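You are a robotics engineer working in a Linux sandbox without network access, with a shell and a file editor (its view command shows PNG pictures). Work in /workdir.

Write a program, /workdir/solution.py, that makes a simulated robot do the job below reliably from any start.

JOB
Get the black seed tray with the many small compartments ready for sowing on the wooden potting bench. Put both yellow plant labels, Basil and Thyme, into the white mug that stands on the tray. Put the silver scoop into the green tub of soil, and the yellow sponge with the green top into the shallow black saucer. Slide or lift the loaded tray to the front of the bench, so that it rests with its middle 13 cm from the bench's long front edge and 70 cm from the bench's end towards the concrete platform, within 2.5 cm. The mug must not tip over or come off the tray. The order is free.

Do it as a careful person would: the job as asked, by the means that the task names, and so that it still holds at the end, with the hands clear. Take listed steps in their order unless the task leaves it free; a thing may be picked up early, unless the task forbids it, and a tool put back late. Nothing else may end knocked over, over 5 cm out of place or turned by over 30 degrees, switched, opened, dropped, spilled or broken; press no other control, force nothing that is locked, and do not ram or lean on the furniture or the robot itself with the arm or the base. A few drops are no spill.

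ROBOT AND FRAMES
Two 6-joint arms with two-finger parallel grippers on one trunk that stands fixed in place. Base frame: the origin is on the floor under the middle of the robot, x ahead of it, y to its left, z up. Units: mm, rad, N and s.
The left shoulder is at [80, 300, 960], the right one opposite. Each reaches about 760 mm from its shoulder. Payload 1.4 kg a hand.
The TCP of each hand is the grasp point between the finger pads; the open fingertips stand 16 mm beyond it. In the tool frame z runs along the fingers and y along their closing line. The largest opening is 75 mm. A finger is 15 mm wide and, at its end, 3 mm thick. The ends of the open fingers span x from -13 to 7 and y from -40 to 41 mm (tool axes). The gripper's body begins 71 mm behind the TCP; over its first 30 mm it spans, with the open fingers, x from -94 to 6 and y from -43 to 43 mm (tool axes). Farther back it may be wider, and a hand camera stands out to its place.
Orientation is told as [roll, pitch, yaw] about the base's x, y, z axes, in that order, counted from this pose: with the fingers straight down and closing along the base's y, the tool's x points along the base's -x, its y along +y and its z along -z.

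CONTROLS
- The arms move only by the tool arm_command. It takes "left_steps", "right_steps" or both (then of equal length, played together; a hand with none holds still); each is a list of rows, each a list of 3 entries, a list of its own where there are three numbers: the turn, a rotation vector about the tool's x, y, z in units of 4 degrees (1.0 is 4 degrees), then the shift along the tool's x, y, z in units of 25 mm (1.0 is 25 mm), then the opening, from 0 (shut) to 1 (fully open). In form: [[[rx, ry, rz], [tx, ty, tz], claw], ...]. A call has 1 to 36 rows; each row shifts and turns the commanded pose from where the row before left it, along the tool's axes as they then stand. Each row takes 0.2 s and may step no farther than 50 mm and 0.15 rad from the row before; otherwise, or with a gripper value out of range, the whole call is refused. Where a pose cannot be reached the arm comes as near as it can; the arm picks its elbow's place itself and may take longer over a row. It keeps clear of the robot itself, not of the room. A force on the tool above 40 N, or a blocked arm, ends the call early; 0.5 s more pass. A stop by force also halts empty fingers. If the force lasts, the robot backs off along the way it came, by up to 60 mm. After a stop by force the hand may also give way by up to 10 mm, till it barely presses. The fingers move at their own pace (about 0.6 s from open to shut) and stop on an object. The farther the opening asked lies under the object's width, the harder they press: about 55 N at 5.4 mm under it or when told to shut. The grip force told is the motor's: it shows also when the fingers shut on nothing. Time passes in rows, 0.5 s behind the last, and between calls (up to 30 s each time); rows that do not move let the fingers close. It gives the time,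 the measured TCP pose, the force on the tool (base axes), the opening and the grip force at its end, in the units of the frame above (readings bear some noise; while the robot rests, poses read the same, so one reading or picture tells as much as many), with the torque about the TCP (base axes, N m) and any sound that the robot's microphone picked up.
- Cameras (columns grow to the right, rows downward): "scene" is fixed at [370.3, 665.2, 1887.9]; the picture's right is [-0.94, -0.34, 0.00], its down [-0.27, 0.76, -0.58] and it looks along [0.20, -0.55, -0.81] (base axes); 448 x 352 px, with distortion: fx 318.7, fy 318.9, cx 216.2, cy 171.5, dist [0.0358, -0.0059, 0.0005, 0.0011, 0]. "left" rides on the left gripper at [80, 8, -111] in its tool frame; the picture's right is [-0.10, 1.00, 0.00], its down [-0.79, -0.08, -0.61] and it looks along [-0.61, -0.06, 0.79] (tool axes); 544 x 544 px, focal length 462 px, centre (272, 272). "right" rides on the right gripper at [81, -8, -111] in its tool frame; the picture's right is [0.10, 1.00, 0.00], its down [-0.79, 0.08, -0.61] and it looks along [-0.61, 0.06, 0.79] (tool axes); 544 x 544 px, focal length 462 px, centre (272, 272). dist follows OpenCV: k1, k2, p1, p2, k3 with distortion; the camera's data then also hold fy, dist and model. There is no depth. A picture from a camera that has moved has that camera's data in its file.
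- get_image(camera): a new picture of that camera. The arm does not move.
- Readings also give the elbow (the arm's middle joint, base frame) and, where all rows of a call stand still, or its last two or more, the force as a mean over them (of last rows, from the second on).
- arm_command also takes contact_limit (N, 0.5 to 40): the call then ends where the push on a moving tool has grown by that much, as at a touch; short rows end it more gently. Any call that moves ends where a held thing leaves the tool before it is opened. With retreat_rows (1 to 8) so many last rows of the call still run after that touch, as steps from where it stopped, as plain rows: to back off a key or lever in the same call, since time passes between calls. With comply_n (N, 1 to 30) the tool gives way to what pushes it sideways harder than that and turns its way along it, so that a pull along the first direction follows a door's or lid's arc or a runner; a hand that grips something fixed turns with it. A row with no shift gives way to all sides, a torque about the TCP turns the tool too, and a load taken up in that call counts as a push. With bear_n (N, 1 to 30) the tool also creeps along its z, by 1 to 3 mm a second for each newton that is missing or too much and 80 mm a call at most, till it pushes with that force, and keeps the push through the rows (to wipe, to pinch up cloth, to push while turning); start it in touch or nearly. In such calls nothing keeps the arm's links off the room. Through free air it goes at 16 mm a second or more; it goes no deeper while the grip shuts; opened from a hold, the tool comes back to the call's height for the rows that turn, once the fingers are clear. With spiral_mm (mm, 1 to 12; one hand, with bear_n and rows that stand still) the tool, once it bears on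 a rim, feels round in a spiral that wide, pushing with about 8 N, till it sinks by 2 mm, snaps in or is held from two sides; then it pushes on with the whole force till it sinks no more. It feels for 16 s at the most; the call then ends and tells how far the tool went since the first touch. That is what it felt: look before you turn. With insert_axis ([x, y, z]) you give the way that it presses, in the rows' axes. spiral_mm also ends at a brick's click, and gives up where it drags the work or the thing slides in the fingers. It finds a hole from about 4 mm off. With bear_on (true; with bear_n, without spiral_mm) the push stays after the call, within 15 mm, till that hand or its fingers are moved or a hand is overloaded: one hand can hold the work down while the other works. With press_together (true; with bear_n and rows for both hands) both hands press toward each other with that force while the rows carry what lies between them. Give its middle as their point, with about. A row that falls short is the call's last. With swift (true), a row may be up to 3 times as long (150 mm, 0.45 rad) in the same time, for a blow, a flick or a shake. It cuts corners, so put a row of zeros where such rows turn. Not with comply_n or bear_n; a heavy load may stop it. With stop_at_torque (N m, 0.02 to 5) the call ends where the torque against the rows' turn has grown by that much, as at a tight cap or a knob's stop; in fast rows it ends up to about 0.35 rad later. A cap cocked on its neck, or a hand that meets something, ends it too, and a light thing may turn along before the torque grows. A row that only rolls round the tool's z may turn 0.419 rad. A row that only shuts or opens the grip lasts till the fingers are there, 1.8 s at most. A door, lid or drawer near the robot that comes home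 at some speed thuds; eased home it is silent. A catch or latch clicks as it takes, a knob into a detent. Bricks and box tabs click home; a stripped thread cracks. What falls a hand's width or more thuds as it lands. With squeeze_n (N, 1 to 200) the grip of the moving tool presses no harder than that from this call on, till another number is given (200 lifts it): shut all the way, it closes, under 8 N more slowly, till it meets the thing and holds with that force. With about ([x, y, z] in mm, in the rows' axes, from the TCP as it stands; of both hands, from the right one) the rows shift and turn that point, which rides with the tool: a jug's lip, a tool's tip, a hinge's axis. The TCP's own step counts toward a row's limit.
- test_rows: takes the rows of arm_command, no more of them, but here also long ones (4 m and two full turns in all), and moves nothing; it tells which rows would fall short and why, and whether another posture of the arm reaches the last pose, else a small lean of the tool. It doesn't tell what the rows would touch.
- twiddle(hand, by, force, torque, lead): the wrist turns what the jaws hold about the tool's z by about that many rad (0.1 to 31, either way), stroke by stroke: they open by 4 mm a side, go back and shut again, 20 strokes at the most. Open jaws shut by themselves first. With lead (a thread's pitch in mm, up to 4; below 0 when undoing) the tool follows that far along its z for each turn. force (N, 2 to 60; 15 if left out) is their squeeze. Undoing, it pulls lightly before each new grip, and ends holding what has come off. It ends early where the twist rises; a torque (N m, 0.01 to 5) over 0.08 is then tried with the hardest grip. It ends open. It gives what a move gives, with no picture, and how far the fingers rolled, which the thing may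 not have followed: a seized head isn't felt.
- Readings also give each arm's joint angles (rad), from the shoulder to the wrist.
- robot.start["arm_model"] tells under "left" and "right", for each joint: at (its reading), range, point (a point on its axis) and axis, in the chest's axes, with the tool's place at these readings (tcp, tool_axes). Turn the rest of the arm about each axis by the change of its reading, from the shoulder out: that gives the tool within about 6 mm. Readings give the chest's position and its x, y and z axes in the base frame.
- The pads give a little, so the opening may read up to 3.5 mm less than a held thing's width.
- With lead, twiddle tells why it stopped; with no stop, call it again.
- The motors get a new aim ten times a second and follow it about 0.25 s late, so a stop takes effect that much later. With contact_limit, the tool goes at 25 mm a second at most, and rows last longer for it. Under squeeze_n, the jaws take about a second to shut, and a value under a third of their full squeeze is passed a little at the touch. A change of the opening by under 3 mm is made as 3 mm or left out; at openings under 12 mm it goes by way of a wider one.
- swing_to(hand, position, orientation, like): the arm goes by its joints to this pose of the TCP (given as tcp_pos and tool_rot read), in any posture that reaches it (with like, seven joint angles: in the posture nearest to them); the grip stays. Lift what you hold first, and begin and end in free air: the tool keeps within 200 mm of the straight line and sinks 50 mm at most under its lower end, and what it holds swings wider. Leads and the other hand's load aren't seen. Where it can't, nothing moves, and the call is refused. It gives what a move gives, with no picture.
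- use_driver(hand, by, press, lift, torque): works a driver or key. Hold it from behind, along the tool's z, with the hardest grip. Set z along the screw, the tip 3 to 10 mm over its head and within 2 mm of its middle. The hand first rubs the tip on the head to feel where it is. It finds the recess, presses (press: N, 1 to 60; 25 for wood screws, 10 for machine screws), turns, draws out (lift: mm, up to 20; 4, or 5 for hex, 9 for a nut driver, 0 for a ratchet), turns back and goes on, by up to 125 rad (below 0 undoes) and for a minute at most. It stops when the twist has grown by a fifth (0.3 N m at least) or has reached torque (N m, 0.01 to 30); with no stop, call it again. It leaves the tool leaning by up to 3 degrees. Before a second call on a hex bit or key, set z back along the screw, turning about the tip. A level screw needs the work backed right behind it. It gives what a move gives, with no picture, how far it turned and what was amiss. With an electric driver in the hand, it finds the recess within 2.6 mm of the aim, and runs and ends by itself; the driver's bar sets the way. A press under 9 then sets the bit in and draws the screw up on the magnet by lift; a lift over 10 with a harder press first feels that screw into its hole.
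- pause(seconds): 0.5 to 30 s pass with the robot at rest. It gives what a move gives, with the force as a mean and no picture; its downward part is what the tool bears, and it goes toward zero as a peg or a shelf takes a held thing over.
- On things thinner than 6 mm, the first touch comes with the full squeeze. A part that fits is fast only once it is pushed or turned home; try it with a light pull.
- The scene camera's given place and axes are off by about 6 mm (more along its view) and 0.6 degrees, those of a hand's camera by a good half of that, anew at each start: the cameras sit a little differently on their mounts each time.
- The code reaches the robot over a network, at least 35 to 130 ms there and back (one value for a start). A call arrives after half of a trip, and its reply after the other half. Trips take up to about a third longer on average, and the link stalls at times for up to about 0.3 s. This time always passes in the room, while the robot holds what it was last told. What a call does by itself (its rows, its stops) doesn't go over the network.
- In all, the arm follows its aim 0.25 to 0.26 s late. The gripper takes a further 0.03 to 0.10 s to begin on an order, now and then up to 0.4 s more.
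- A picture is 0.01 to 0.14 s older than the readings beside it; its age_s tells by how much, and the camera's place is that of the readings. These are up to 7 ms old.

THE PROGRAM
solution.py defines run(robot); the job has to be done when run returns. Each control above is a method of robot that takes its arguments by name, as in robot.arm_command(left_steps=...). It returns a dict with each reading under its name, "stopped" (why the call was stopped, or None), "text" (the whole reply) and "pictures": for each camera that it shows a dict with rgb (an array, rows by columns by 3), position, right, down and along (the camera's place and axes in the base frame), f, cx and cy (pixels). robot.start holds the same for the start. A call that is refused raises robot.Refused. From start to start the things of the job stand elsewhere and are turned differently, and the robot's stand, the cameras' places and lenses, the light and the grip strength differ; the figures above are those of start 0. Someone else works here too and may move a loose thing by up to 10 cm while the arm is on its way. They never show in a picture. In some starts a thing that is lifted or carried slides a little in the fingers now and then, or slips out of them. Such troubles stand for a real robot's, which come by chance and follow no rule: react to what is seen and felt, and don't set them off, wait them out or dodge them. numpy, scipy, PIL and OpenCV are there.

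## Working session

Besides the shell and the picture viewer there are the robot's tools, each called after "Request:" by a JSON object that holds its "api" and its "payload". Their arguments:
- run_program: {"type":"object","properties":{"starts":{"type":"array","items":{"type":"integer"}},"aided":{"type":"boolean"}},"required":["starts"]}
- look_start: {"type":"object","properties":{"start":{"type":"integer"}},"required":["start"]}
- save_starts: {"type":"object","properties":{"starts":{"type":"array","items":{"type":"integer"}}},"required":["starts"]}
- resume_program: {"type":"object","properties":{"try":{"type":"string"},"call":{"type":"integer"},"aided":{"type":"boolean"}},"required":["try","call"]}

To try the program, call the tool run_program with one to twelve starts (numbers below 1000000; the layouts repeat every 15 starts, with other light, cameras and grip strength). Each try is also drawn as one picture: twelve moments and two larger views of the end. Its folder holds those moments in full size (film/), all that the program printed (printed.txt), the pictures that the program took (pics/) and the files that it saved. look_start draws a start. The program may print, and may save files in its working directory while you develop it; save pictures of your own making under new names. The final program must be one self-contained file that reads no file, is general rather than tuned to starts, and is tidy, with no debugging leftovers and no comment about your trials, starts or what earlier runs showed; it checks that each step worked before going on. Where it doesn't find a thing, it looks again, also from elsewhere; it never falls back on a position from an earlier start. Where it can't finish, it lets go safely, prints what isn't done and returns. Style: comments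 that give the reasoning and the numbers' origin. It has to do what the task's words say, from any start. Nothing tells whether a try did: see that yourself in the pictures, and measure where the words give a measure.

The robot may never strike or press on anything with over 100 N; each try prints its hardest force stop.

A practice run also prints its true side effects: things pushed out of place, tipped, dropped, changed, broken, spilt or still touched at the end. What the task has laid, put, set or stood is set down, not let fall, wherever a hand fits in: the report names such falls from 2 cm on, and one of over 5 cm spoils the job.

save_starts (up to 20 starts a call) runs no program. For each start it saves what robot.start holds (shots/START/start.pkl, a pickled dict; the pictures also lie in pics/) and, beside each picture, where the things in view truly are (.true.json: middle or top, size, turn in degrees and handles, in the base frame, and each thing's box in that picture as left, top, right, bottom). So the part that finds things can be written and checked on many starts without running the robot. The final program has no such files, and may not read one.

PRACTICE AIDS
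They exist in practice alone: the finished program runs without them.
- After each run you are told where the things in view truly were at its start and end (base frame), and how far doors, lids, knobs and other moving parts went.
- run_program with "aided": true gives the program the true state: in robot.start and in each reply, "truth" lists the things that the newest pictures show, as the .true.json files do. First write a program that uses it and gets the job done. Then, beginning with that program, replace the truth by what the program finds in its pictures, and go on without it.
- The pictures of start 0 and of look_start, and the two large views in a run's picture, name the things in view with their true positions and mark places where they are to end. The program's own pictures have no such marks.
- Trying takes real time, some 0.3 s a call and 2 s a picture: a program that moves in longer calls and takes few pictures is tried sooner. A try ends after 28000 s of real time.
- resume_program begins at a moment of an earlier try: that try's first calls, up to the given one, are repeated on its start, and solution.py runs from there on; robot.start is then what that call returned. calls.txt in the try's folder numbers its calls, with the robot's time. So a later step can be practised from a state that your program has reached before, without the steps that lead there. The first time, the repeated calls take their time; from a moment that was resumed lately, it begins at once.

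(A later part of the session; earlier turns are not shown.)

View /workdir/dev/m0.png

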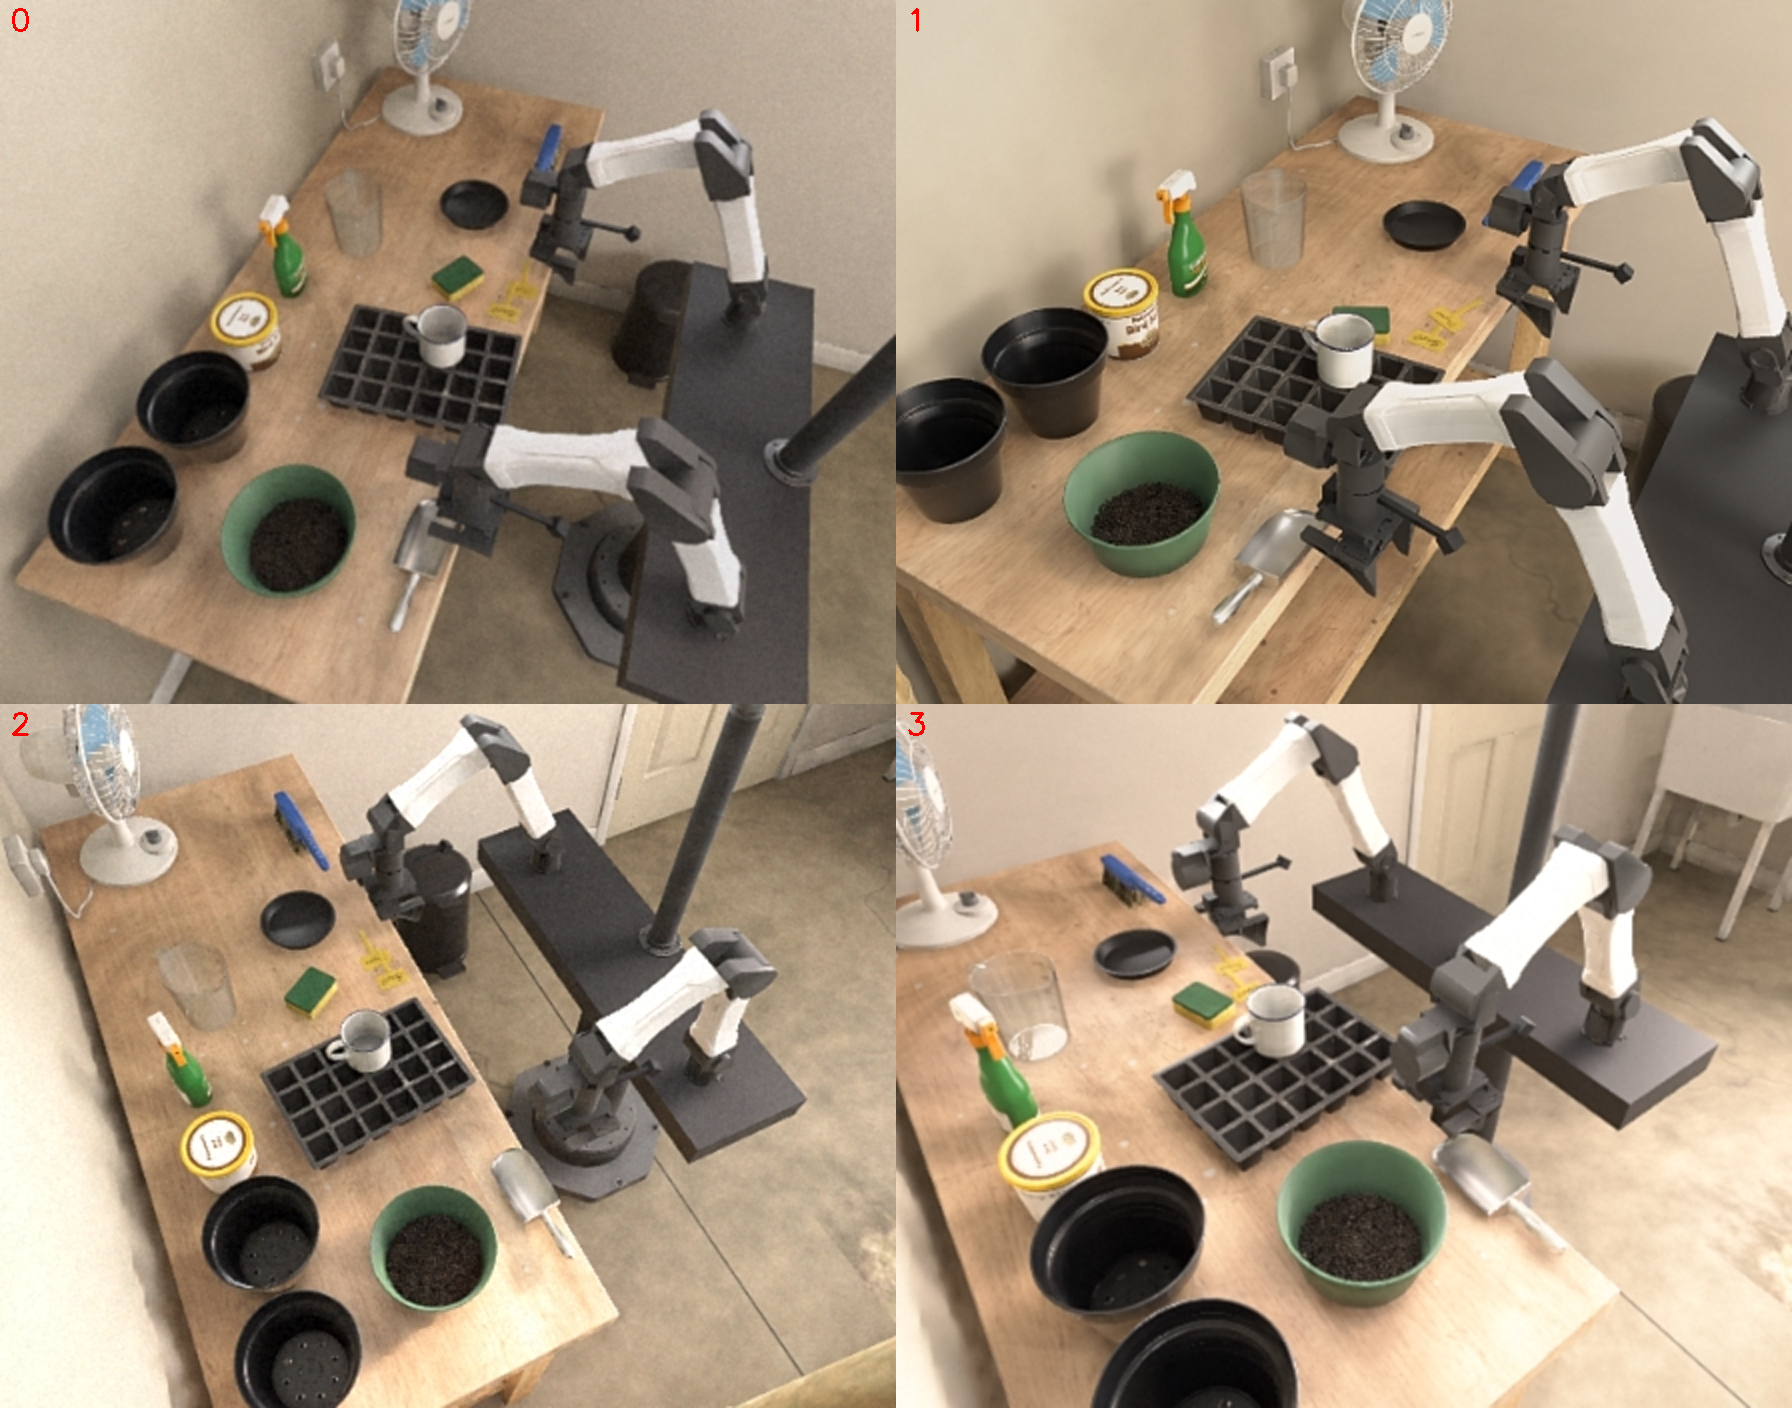

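```bash
cd /workdir; python3 -c "
import json,pickle
import numpy as np
names={}
for i in range(20):
    t=json.load(open(f'shots/{i}/pics/000_scene.true.json'))['things']
    for x in t: names.setdefault(x['name'],[]).append((i,x))
for n,l in names.items():
    if 'drawer' in n: continue
    print(n)
    for i,x in l[:32]:
        if i>16: continue
        print('  ',i,{k:v for k,v in x.items() if k not in ('name','box')})
for i in range(20):
    p=pickle.load(open(f'shots/{i}/start.pkl','rb'))['pictures']
    s=p['scene']; print(i,s['position'],s['along'],s['f'],s['rgb'].shape,s.get('dist'),p['left']['f'],p['left']['rgb'].shape,p['left'].get('dist'))
" | sed 's/\.0//g'
```

```text
plant label
   0 {'centre': [510, -170, 883], 'size': [62, 105, 2], 'yaw': 0, 'tilt': 2, 'foot_top_z': [880, 885]}
   0 {'centre': [495, -239, 881], 'size': [62, 105, 2], 'yaw': 7, 'tilt': 0, 'foot_top_z': [880, 882]}
   1 {'centre': [560, -170, 881], 'size': [62, 105, 2], 'yaw': 0, 'tilt': 0, 'foot_top_z': [880, 882]}
   1 {'centre': [546, -234, 882], 'size': [62, 105, 2], 'yaw': -19, 'tilt': 4, 'foot_top_z': [878, 886]}
   2 {'centre': [509, -170, 883], 'size': [62, 105, 2], 'yaw': -2, 'tilt': 2, 'foot_top_z': [880, 885]}
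   2 {'centre': [520, -230, 881], 'size': [62, 105, 2], 'yaw': 0, 'tilt': 0, 'foot_top_z': [880, 882]}
   3 {'centre': [510, -170, 882], 'size': [62, 105, 2], 'yaw': 0, 'tilt': 1, 'foot_top_z': [880, 884]}
   3 {'centre': [491, -259, 881], 'size': [62, 105, 2], 'yaw': -7, 'tilt': 0, 'foot_top_z': [880, 882]}
   4 {'centre': [510, -170, 881], 'size': [62, 105, 2], 'yaw': 1, 'tilt': 0, 'foot_top_z': [880, 882]}
   4 {'centre': [494, -221, 883], 'size': [62, 105, 2], 'yaw': -76, 'tilt': 0, 'foot_top_z': [882, 884]}
   5 {'centre': [510, -170, 883], 'size': [62, 105, 2], 'yaw': 0, 'tilt': 0, 'foot_top_z': [882, 884]}
   5 {'centre': [503, -194, 881], 'size': [62, 105, 2], 'yaw': 8, 'tilt': 0, 'foot_top_z': [880, 882]}
   6 {'centre': [510, -270, 883], 'size': [62, 105, 2], 'yaw': 0, 'tilt': 4, 'foot_top_z': [880, 886]}
   6 {'centre': [476, -294, 881], 'size': [62, 105, 2], 'yaw': -2, 'tilt': 0, 'foot_top_z': [880, 882]}
   7 {'centre': [511, -268, 883], 'size': [62, 105, 2], 'yaw': 3, 'tilt': 3, 'foot_top_z': [880, 887]}
   7 {'centre': [494, -295, 881], 'size': [62, 105, 2], 'yaw': -75, 'tilt': 0, 'foot_top_z': [880, 882]}
   8 {'centre': [509, -170, 883], 'size': [62, 105, 2], 'yaw': -2, 'tilt': 2, 'foot_top_z': [880, 885]}
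   8 {'centre': [520, -230, 881], 'size': [62, 105, 2], 'yaw': 0, 'tilt': 0, 'foot_top_z': [880, 882]}
   9 {'centre': [562, -170, 883], 'size': [62, 105, 2], 'yaw': 3, 'tilt': 2, 'foot_top_z': [880, 886]}
   9 {'centre': [545, -223, 881], 'size': [62, 105, 2], 'yaw': -16, 'tilt': 0, 'foot_top_z': [880, 882]}
   10 {'centre': [509, -120, 883], 'size': [62, 105, 2], 'yaw': -2, 'tilt': 2, 'foot_top_z': [880, 885]}
   10 {'centre': [520, -180, 881], 'size': [62, 105, 2], 'yaw': 0, 'tilt': 0, 'foot_top_z': [880, 882]}
   11 {'centre': [510, -170, 884], 'size': [62, 105, 2], 'yaw': 0, 'tilt': 3, 'foot_top_z': [880, 888]}
   11 {'centre': [519, -202, 881], 'size': [62, 105, 2], 'yaw': 6, 'tilt': 0, 'foot_top_z': [880, 882]}
   12 {'centre': [510, -170, 883], 'size': [62, 105, 2], 'yaw': 0, 'tilt': 2, 'foot_top_z': [880, 887]}
   12 {'centre': [552, -164, 881], 'size': [62, 105, 2], 'yaw': 145, 'tilt': 0, 'foot_top_z': [880, 882]}
   13 {'centre': [510, -120, 883], 'size': [62, 105, 2], 'yaw': 0, 'tilt': 2, 'foot_top_z': [880, 885]}
   13 {'centre': [494, -144, 881], 'size': [62, 105, 2], 'yaw': -110, 'tilt': 0, 'foot_top_z': [880, 882]}
   14 {'centre': [510, -220, 882], 'size': [62, 105, 2], 'yaw': -1, 'tilt': 1, 'foot_top_z': [880, 884]}
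   14 {'centre': [531, -256, 881], 'size': [62, 105, 2], 'yaw': 151, 'tilt': 0, 'foot_top_z': [880, 882]}
   15 {'centre': [510, -170, 883], 'size': [62, 105, 2], 'yaw': 0, 'tilt': 2, 'foot_top_z': [880, 885]}
   15 {'centre': [495, -239, 881], 'size': [62, 105, 2], 'yaw': 7, 'tilt': 0, 'foot_top_z': [880, 882]}
enamel mug
   0 {'centre': [601, 26, 970], 'size': [118, 86, 80], 'yaw': 0, 'tilt': 0, 'foot_top_z': [930, 1010], 'handles': [[658, 26, 981]]}
   1 {'centre': [627, 48, 970], 'size': [118, 86, 80], 'yaw': 0, 'tilt': 0, 'foot_top_z': [930, 1010], 'handles': [[684, 48, 981]]}
   2 {'centre': [645, 35, 970], 'size': [118, 86, 80], 'yaw': 0, 'tilt': 0, 'foot_top_z': [930, 1010], 'handles': [[702, 35, 981]]}
   3 {'centre': [581, 59, 970], 'size': [118, 86, 80], 'yaw': 0, 'tilt': 0, 'foot_top_z': [930, 1010], 'handles': [[638, 59, 981]]}
   4 {'centre': [597, 30, 970], 'size': [118, 86, 80], 'yaw': 0, 'tilt': 0, 'foot_top_z': [930, 1010], 'handles': [[654, 30, 981]]}
   5 {'centre': [584, 56, 970], 'size': [118, 86, 80], 'yaw': 0, 'tilt': 0, 'foot_top_z': [930, 1010], 'handles': [[641, 56, 981]]}
   6 {'centre': [580, -66, 970], 'size': [118, 86, 80], 'yaw': 0, 'tilt': 0, 'foot_top_z': [930, 1010], 'handles': [[637, -66, 981]]}
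   7 {'centre': [578, -55, 970], 'size': [118, 86, 80], 'yaw': 0, 'tilt': 0, 'foot_top_z': [930, 1010], 'handles': [[635, -55, 981]]}
   8 {'centre': [645, 35, 970], 'size': [118, 86, 80], 'yaw': 0, 'tilt': 0, 'foot_top_z': [930, 1010], 'handles': [[702, 35, 981]]}
   9 {'centre': [630, 54, 970], 'size': [118, 86, 80], 'yaw': 0, 'tilt': 0, 'foot_top_z': [930, 1010], 'handles': [[687, 54, 981]]}
   10 {'centre': [645, 85, 970], 'size': [118, 86, 80], 'yaw': 0, 'tilt': 0, 'foot_top_z': [930, 1010], 'handles': [[702, 85, 981]]}
   11 {'centre': [595, 43, 970], 'size': [118, 86, 80], 'yaw': 0, 'tilt': 0, 'foot_top_z': [930, 1010], 'handles': [[652, 43, 981]]}
   12 {'centre': [645, 35, 970], 'size': [118, 86, 80], 'yaw': 0, 'tilt': 0, 'foot_top_z': [930, 1010], 'handles': [[702, 35, 981]]}
   13 {'centre': [576, 90, 970], 'size': [118, 86, 80], 'yaw': 0, 'tilt': 0, 'foot_top_z': [930, 1010], 'handles': [[633, 90, 981]]}
   14 {'centre': [582, -12, 970], 'size': [118, 86, 80], 'yaw': 0, 'tilt': 0, 'foot_top_z': [930, 1010], 'handles': [[639, -12, 981]]}
   15 {'centre': [601, 26, 970], 'size': [118, 86, 80], 'yaw': 0, 'tilt': 0, 'foot_top_z': [930, 1010], 'handles': [[658, 26, 981]]}
   16 {'centre': [627, 48, 970], 'size': [118, 86, 80], 'yaw': 0, 'tilt': 0, 'foot_top_z': [930, 1010], 'handles': [[684, 48, 981]]}
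soil scoop
   0 {'centre': [495, 390, 901], 'size': [219, 75, 41], 'yaw': 90, 'tilt': 0, 'foot_top_z': [880, 921], 'handles': [[494, 455, 905]]}
   1 {'centre': [529, 387, 901], 'size': [219, 75, 41], 'yaw': 89, 'tilt': 0, 'foot_top_z': [880, 921], 'handles': [[529, 452, 905]]}
   2 {'centre': [487, 408, 901], 'size': [219, 75, 41], 'yaw': 93, 'tilt': 0, 'foot_top_z': [880, 921], 'handles': [[482, 473, 905]]}
   3 {'centre': [481, 447, 901], 'size': [219, 75, 41], 'yaw': 88, 'tilt': 0, 'foot_top_z': [880, 921], 'handles': [[482, 512, 905]]}
   4 {'centre': [487, 435, 901], 'size': [219, 75, 41], 'yaw': 83, 'tilt': 0, 'foot_top_z': [880, 921], 'handles': [[494, 500, 905]]}
   5 {'centre': [495, 390, 901], 'size': [219, 75, 41], 'yaw': 90, 'tilt': 0, 'foot_top_z': [880, 921], 'handles': [[494, 455, 905]]}
   6 {'centre': [495, 290, 901], 'size': [219, 75, 41], 'yaw': 90, 'tilt': 0, 'foot_top_z': [880, 921], 'handles': [[494, 355, 905]]}
   7 {'centre': [479, 242, 901], 'size': [219, 75, 41], 'yaw': 89, 'tilt': 0, 'foot_top_z': [880, 921], 'handles': [[479, 307, 905]]}
   8 {'centre': [495, 390, 901], 'size': [219, 75, 41], 'yaw': 90, 'tilt': 0, 'foot_top_z': [880, 921], 'handles': [[494, 455, 905]]}
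   9 {'centre': [545, 390, 901], 'size': [219, 75, 41], 'yaw': 90, 'tilt': 0, 'foot_top_z': [880, 921], 'handles': [[544, 455, 905]]}
   10 {'centre': [495, 440, 901], 'size': [219, 75, 41], 'yaw': 90, 'tilt': 0, 'foot_top_z': [880, 921], 'handles': [[494, 505, 905]]}
   11 {'centre': [490, 443, 901], 'size': [219, 75, 41], 'yaw': 86, 'tilt': 0, 'foot_top_z': [880, 921], 'handles': [[493, 508, 905]]}
   12 {'centre': [496, 390, 901], 'size': [219, 75, 41], 'yaw': 90, 'tilt': 0, 'foot_top_z': [880, 921], 'handles': [[494, 456, 905]]}
   13 {'centre': [491, 409, 901], 'size': [219, 75, 41], 'yaw': -88, 'tilt': 0, 'foot_top_z': [880, 921], 'handles': [[494, 344, 905]]}
   14 {'centre': [498, 340, 901], 'size': [219, 75, 41], 'yaw': 89, 'tilt': 0, 'foot_top_z': [880, 921], 'handles': [[498, 406, 905]]}
   15 {'centre': [495, 390, 901], 'size': [219, 75, 41], 'yaw': 90, 'tilt': 0, 'foot_top_z': [880, 921], 'handles': [[494, 455, 905]]}
   16 {'centre': [529, 387, 901], 'size': [219, 75, 41], 'yaw': 89, 'tilt': 0, 'foot_top_z': [880, 921], 'handles': [[529, 452, 905]]}
green soil tub
   0 {'centre': [683, 428, 926], 'size': [198, 193, 92], 'yaw': -93, 'tilt': 0, 'foot_top_z': [880, 972]}
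   1 {'centre': [700, 410, 926], 'size': [198, 193, 92], 'yaw': 0, 'tilt': 0, 'foot_top_z': [880, 972]}
   2 {'centre': [680, 420, 926], 'size': [198, 193, 92], 'yaw': -177, 'tilt': 0, 'foot_top_z': [880, 972]}
   3 {'centre': [667, 399, 926], 'size': [198, 193, 92], 'yaw': -88, 'tilt': 0, 'foot_top_z': [880, 972]}
   4 {'centre': [650, 410, 926], 'size': [198, 193, 92], 'yaw': 0, 'tilt': 0, 'foot_top_z': [880, 972]}
   5 {'centre': [657, 426, 926], 'size': [198, 193, 92], 'yaw': 92, 'tilt': 0, 'foot_top_z': [880, 972]}
   6 {'centre': [676, 412, 926], 'size': [198, 193, 92], 'yaw': -1, 'tilt': 0, 'foot_top_z': [880, 972]}
   7 {'centre': [665, 337, 926], 'size': [198, 193, 92], 'yaw': 168, 'tilt': 0, 'foot_top_z': [880, 972]}
   8 {'centre': [650, 410, 926], 'size': [198, 193, 92], 'yaw': 0, 'tilt': 0, 'foot_top_z': [880, 972]}
   9 {'centre': [710, 370, 926], 'size': [198, 193, 92], 'yaw': 1, 'tilt': 0, 'foot_top_z': [880, 972]}
   10 {'centre': [650, 460, 926], 'size': [198, 193, 92], 'yaw': 0, 'tilt': 0, 'foot_top_z': [880, 972]}
   11 {'centre': [678, 423, 926], 'size': [198, 193, 92], 'yaw': -179, 'tilt': 0, 'foot_top_z': [880, 972]}
   12 {'centre': [658, 458, 926], 'size': [198, 193, 92], 'yaw': 79, 'tilt': 0, 'foot_top_z': [880, 972]}
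   13 {'centre': [664, 456, 926], 'size': [198, 193, 92], 'yaw': -75, 'tilt': 0, 'foot_top_z': [880, 972]}
   14 {'centre': [663, 351, 926], 'size': [198, 193, 92], 'yaw': 167, 'tilt': 0, 'foot_top_z': [880, 972]}
   15 {'centre': [683, 428, 926], 'size': [198, 193, 92], 'yaw': -93, 'tilt': 0, 'foot_top_z': [880, 972]}
   16 {'centre': [700, 410, 926], 'size': [198, 193, 92], 'yaw': 0, 'tilt': 0, 'foot_top_z': [880, 972]}
sponge
   0 {'centre': [623, -177, 896], 'corners': [[619, -123, 883], [575, -201, 883], [627, -231, 883], [671, -153, 897]], 'top_z': 912}
   1 {'centre': [666, -98, 896], 'corners': [[690, -50, 897], [612, -94, 909], [642, -146, 883], [720, -102, 883]], 'top_z': 912}
   2 {'centre': [672, -164, 896], 'corners': [[692, -114, 883], [618, -165, 883], [652, -214, 883], [726, -164, 897]], 'top_z': 912}
   3 {'centre': [602, -130, 896], 'corners': [[618, -78, 883], [560, -96, 897], [586, -182, 909], [644, -164, 883]], 'top_z': 912}
   4 {'centre': [646, -126, 896], 'corners': [[648, -72, 909], [597, -104, 883], [644, -180, 883], [695, -148, 897]], 'top_z': 912}
   5 {'centre': [607, -197, 896], 'corners': [[587, -147, 883], [569, -235, 883], [627, -247, 883], [645, -159, 897]], 'top_z': 912}
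   6 {'centre': [693, -233, 896], 'corners': [[729, -193, 883], [642, -215, 883], [657, -273, 883], [744, -251, 909]], 'top_z': 912}
   7 {'centre': [679, -244, 896], 'corners': [[684, -190, 883], [627, -260, 909], [674, -298, 883], [731, -228, 883]], 'top_z': 912}
   8 {'centre': [650, -200, 896], 'corners': [[695, -170, 883], [605, -170, 883], [605, -230, 883], [695, -230, 909]], 'top_z': 912}
   9 {'centre': [706, -110, 896], 'corners': [[667, -73, 909], [657, -132, 897], [745, -147, 883], [755, -88, 897]], 'top_z': 912}
   10 {'centre': [650, -150, 896], 'corners': [[695, -120, 883], [605, -120, 883], [605, -180, 883], [695, -180, 909]], 'top_z': 912}
   11 {'centre': [693, -132, 896], 'corners': [[732, -95, 883], [644, -110, 883], [654, -169, 883], [742, -154, 897]], 'top_z': 912}
   12 {'centre': [676, -192, 896], 'corners': [[633, -160, 883], [630, -220, 883], [719, -224, 909], [722, -164, 883]], 'top_z': 912}
   13 {'centre': [641, -93, 896], 'corners': [[655, -41, 897], [587, -99, 909], [626, -145, 897], [695, -87, 883]], 'top_z': 912}
   14 {'centre': [665, -195, 896], 'corners': [[636, -150, 883], [612, -204, 883], [694, -241, 897], [718, -186, 883]], 'top_z': 912}
   15 {'centre': [623, -177, 896], 'corners': [[619, -123, 883], [575, -201, 883], [627, -231, 883], [671, -153, 897]], 'top_z': 912}
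   16 {'centre': [666, -98, 896], 'corners': [[690, -50, 897], [612, -94, 909], [642, -146, 883], [720, -102, 883]], 'top_z': 912}
black pot saucer
   0 {'centre': [658, -400, 892], 'size': [158, 154, 25], 'yaw': -89, 'tilt': 0, 'foot_top_z': [880, 905]}
   1 {'centre': [713, -425, 892], 'size': [158, 154, 25], 'yaw': -82, 'tilt': 0, 'foot_top_z': [880, 905]}
   2 {'centre': [630, -350, 892], 'size': [158, 154, 25], 'yaw': 0, 'tilt': 0, 'foot_top_z': [880, 905]}
   3 {'centre': [630, -350, 892], 'size': [158, 154, 25], 'yaw': 0, 'tilt': 0, 'foot_top_z': [880, 905]}
   4 {'centre': [630, -350, 892], 'size': [158, 154, 25], 'yaw': 0, 'tilt': 0, 'foot_top_z': [880, 905]}
   5 {'centre': [630, -350, 892], 'size': [158, 154, 25], 'yaw': 0, 'tilt': 0, 'foot_top_z': [880, 905]}
   6 {'centre': [630, -450, 892], 'size': [158, 154, 25], 'yaw': 0, 'tilt': 0, 'foot_top_z': [880, 905]}
   7 {'centre': [630, -450, 892], 'size': [158, 154, 25], 'yaw': 0, 'tilt': 0, 'foot_top_z': [880, 905]}
   8 {'centre': [630, -350, 892], 'size': [158, 154, 25], 'yaw': 0, 'tilt': 0, 'foot_top_z': [880, 905]}
   9 {'centre': [680, -350, 892], 'size': [158, 154, 25], 'yaw': 0, 'tilt': 0, 'foot_top_z': [880, 905]}
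   10 {'centre': [630, -300, 892], 'size': [158, 154, 25], 'yaw': 0, 'tilt': 0, 'foot_top_z': [880, 905]}
   11 {'centre': [630, -350, 892], 'size': [158, 154, 25], 'yaw': 0, 'tilt': 0, 'foot_top_z': [880, 905]}
   12 {'centre': [630, -350, 892], 'size': [158, 154, 25], 'yaw': 0, 'tilt': 0, 'foot_top_z': [880, 905]}
   13 {'centre': [630, -300, 892], 'size': [158, 154, 25], 'yaw': 0, 'tilt': 0, 'foot_top_z': [880, 905]}
   14 {'centre': [669, -416, 892], 'size': [158, 154, 25], 'yaw': 176, 'tilt': 0, 'foot_top_z': [880, 905]}
   15 {'centre': [658, -400, 892], 'size': [158, 154, 25], 'yaw': -89, 'tilt': 0, 'foot_top_z': [880, 905]}
   16 {'centre': [713, -425, 892], 'size': [158, 154, 25], 'yaw': -82, 'tilt': 0, 'foot_top_z': [880, 905]}
seed tray
   0 {'centre': [606, 71, 905], 'size': [330, 220, 50], 'yaw': 6, 'tilt': 0, 'foot_top_z': [880, 930]}
   1 {'centre': [632, 93, 905], 'size': [330, 220, 50], 'yaw': 6, 'tilt': 0, 'foot_top_z': [880, 930]}
   2 {'centre': [650, 80, 905], 'size': [330, 220, 50], 'yaw': 6, 'tilt': 0, 'foot_top_z': [880, 930]}
   3 {'centre': [586, 104, 905], 'size': [330, 220, 50], 'yaw': 6, 'tilt': 0, 'foot_top_z': [880, 930]}
   4 {'centre': [602, 75, 905], 'size': [330, 220, 50], 'yaw': 6, 'tilt': 0, 'foot_top_z': [880, 930]}
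   5 {'centre': [589, 101, 905], 'size': [330, 220, 50], 'yaw': 6, 'tilt': 0, 'foot_top_z': [880, 930]}
   6 {'centre': [585, -21, 905], 'size': [330, 220, 50], 'yaw': 6, 'tilt': 0, 'foot_top_z': [880, 930]}
   7 {'centre': [583, -10, 905], 'size': [330, 220, 50], 'yaw': 6, 'tilt': 0, 'foot_top_z': [880, 930]}
   8 {'centre': [650, 80, 905], 'size': [330, 220, 50], 'yaw': 6, 'tilt': 0, 'foot_top_z': [880, 930]}
   9 {'centre': [635, 99, 905], 'size': [330, 220, 50], 'yaw': 6, 'tilt': 0, 'foot_top_z': [880, 930]}
   10 {'centre': [650, 130, 905], 'size': [330, 220, 50], 'yaw': 6, 'tilt': 0, 'foot_top_z': [880, 930]}
   11 {'centre': [600, 88, 905], 'size': [330, 220, 50], 'yaw': 6, 'tilt': 0, 'foot_top_z': [880, 930]}
   12 {'centre': [650, 80, 905], 'size': [330, 220, 50], 'yaw': 6, 'tilt': 0, 'foot_top_z': [880, 930]}
   13 {'centre': [581, 135, 905], 'size': [330, 220, 50], 'yaw': 6, 'tilt': 0, 'foot_top_z': [880, 930]}
   14 {'centre': [587, 33, 905], 'size': [330, 220, 50], 'yaw': 6, 'tilt': 0, 'foot_top_z': [880, 930]}
   15 {'centre': [606, 71, 905], 'size': [330, 220, 50], 'yaw': 6, 'tilt': 0, 'foot_top_z': [880, 930]}
   16 {'centre': [632, 93, 905], 'size': [330, 220, 50], 'yaw': 6, 'tilt': 0, 'foot_top_z': [880, 930]}
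potting bench top
   0 {'top': [760, -130, 880], 'size': [1488, 608], 'yaw': -90}
   1 {'top': [810, -130, 880], 'size': [1488, 608], 'yaw': -90}
   2 {'top': [760, -130, 880], 'size': [1488, 608], 'yaw': -90}
   3 {'top': [760, -130, 880], 'size': [1488, 608], 'yaw': -90}
   4 {'top': [760, -130, 880], 'size': [1488, 608], 'yaw': -90}
   5 {'top': [760, -130, 880], 'size': [1488, 608], 'yaw': -90}
   6 {'top': [760, -230, 880], 'size': [1488, 608], 'yaw': -90}
   7 {'top': [760, -230, 880], 'size': [1488, 608], 'yaw': -90}
   8 {'top': [760, -130, 880], 'size': [1488, 608], 'yaw': -90}
   9 {'top': [810, -130, 880], 'size': [1488, 608], 'yaw': -90}
   10 {'top': [760, -80, 880], 'size': [1488, 608], 'yaw': -90}
   11 {'top': [760, -130, 880], 'size': [1488, 608], 'yaw': -90}
   13 {'top': [760, -80, 880], 'size': [1488, 608], 'yaw': -90}
   14 {'top': [760, -180, 880], 'size': [1488, 608], 'yaw': -90}
   15 {'top': [760, -130, 880], 'size': [1488, 608], 'yaw': -90}
   16 {'top': [810, -130, 880], 'size': [1488, 608], 'yaw': -90}
hand brush
   0 {'centre': [540, -550, 919], 'size': [284, 36, 78], 'yaw': -88, 'tilt': 0, 'foot_top_z': [880, 958], 'handles': [[537, -466, 943]]}
   1 {'centre': [590, -550, 919], 'size': [284, 36, 78], 'yaw': -88, 'tilt': 0, 'foot_top_z': [880, 958], 'handles': [[587, -466, 943]]}
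   2 {'centre': [540, -550, 919], 'size': [284, 36, 78], 'yaw': -88, 'tilt': 0, 'foot_top_z': [880, 958], 'handles': [[537, -466, 943]]}
   3 {'centre': [540, -550, 919], 'size': [284, 36, 78], 'yaw': -88, 'tilt': 0, 'foot_top_z': [880, 958], 'handles': [[537, -466, 943]]}
   5 {'centre': [540, -550, 919], 'size': [284, 36, 78], 'yaw': -88, 'tilt': 0, 'foot_top_z': [880, 958], 'handles': [[537, -466, 943]]}
   6 {'centre': [540, -650, 919], 'size': [284, 36, 78], 'yaw': -88, 'tilt': 0, 'foot_top_z': [880, 958], 'handles': [[537, -566, 943]]}
   7 {'centre': [540, -650, 919], 'size': [284, 36, 78], 'yaw': -88, 'tilt': 0, 'foot_top_z': [880, 958], 'handles': [[537, -566, 943]]}
   8 {'centre': [540, -550, 919], 'size': [284, 36, 78], 'yaw': -88, 'tilt': 0, 'foot_top_z': [880, 958], 'handles': [[537, -466, 943]]}
   9 {'centre': [590, -550, 919], 'size': [284, 36, 78], 'yaw': -88, 'tilt': 0, 'foot_top_z': [880, 958], 'handles': [[587, -466, 943]]}
   10 {'centre': [540, -500, 919], 'size': [284, 36, 78], 'yaw': -88, 'tilt': 0, 'foot_top_z': [880, 958], 'handles': [[537, -416, 943]]}
   11 {'centre': [540, -550, 919], 'size': [284, 36, 78], 'yaw': -88, 'tilt': 0, 'foot_top_z': [880, 958], 'handles': [[537, -466, 943]]}
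   12 {'centre': [540, -550, 919], 'size': [284, 36, 78], 'yaw': -88, 'tilt': 0, 'foot_top_z': [880, 958], 'handles': [[537, -466, 943]]}
   13 {'centre': [540, -500, 919], 'size': [284, 36, 78], 'yaw': -88, 'tilt': 0, 'foot_top_z': [880, 958], 'handles': [[537, -416, 943]]}
   14 {'centre': [540, -600, 919], 'size': [284, 36, 78], 'yaw': -88, 'tilt': 0, 'foot_top_z': [880, 958], 'handles': [[537, -516, 943]]}
   15 {'centre': [540, -550, 919], 'size': [284, 36, 78], 'yaw': -88, 'tilt': 0, 'foot_top_z': [880, 958], 'handles': [[537, -466, 943]]}
   16 {'centre': [590, -550, 919], 'size': [284, 36, 78], 'yaw': -88, 'tilt': 0, 'foot_top_z': [880, 958], 'handles': [[587, -466, 943]]}
0 [ 370.3  665.2 1887.9] [ 0.1959 -0.5509 -0.8113] 318.7 (352, 448, 3) [ 0358 -0059  0005  0011  0.    ] 461.9 (544, 544, 3) None
1 [  73.2  992.6 1903.2] [ 0.3992 -0.6626 -0.6337] 479.8 (352, 448, 3) [ 0358 -0059  0005  0011  0.    ] 461.9 (544, 544, 3) None
2 [ 837.3  774.8 2177.6] [-0.2202 -0.4703 -0.8546] 396.8 (352, 448, 3) [ 0358 -0059  0005  0011  0.    ] 461.9 (544, 544, 3) None
3 [ 961.9  742.5 1620.8] [-0.4356 -0.6029 -0.6685] 336 (352, 448, 3) [ 0358 -0059  0005  0011  0.    ] 461.9 (544, 544, 3) None
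4 [  38.8  645.2 1695.2] [ 0.5135 -0.5361 -0.67  ] 387.7 (352, 448, 3) [ 0358 -0059  0005  0011  0.    ] 461.9 (544, 544, 3) None
5 [ -56.8  597.7 1704.3] [ 0.605  -0.4765 -0.6379] 394.6 (352, 448, 3) [ 0358 -0059  0005  0011  0.    ] 461.9 (544, 544, 3) None
6 [ 613.7 -817.  1787.8] [-0.1348  0.6715 -0.7286] 303 (352, 448, 3) [ 0358 -0059  0005  0011  0.    ] 461.9 (544, 544, 3) None
7 [ 897.5  687.5 1717. ] [-0.3693 -0.5737 -0.7311] 317 (352, 448, 3) [ 0358 -0059  0005  0011  0.    ] 461.9 (544, 544, 3) None
8 [ 418.   595.3 1875.3] [ 0.1358 -0.5104 -0.8492] 302.7 (352, 448, 3) [ 0358 -0059  0005  0011  0.    ] 461.9 (544, 544, 3) None
9 [ 159.4  574.2 1781.7] [ 0.4434 -0.4972 -0.7457] 376.5 (352, 448, 3) [ 0358 -0059  0005  0011  0.    ] 461.9 (544, 544, 3) None
10 [ 484.4  645.3 1881. ] [ 0576 -0.5109 -0.8577] 298.1 (352, 448, 3) [ 0358 -0059  0005  0011  0.    ] 461.9 (544, 544, 3) None
11 [ 656.8  720.7 1810.3] [-0.1341 -0.5758 -0.8065] 297.5 (352, 448, 3) [ 0358 -0059  0005  0011  0.    ] 461.9 (544, 544, 3) None
12 [ 201.   846.2 1638.5] [ 0.3961 -0.6884 -0.6077] 394.5 (352, 448, 3) [ 0358 -0059  0005  0011  0.    ] 461.9 (544, 544, 3) None
13 [ 967.9  590.8 1840.9] [-0.3882 -0.3956 -0.8324] 302.4 (352, 448, 3) [ 0358 -0059  0005  0011  0.    ] 461.9 (544, 544, 3) None
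14 [ 221.5  477.5 1915.3] [ 0.3536 -0.4298 -0.8308] 356.8 (352, 448, 3) [ 0358 -0059  0005  0011  0.    ] 461.9 (544, 544, 3) None
15 [ 274.8  720.  1815.8] [ 0.2939 -0.5929 -0.7498] 339.3 (352, 448, 3) [ 0358 -0059  0005  0011  0.    ] 461.9 (544, 544, 3) None
16 [ 398.5  572.9 1921.3] [ 0.2038 -0.4913 -0.8468] 304.5 (352, 448, 3) [ 0358 -0059  0005  0011  0.    ] 461.9 (544, 544, 3) None
17 [ 908.9 -703.6 1622.6] [-0.3935  0.6815 -0.6171] 349.2 (352, 448, 3) [ 0358 -0059  0005  0011  0.    ] 461.9 (544, 544, 3) None
18 [ 202.   929.4 2047.1] [ 0.2513 -0.6018 -0.7581] 426.3 (352, 448, 3) [ 0358 -0059  0005  0011  0.    ] 461.9 (544, 544, 3) None
19 [ 419.4  616.9 1877.2] [ 0.1251 -0.504  -0.8546] 288.2 (352, 448, 3) [ 0358 -0059  0005  0011  0.    ] 461.9 (544, 544, 3) None
```

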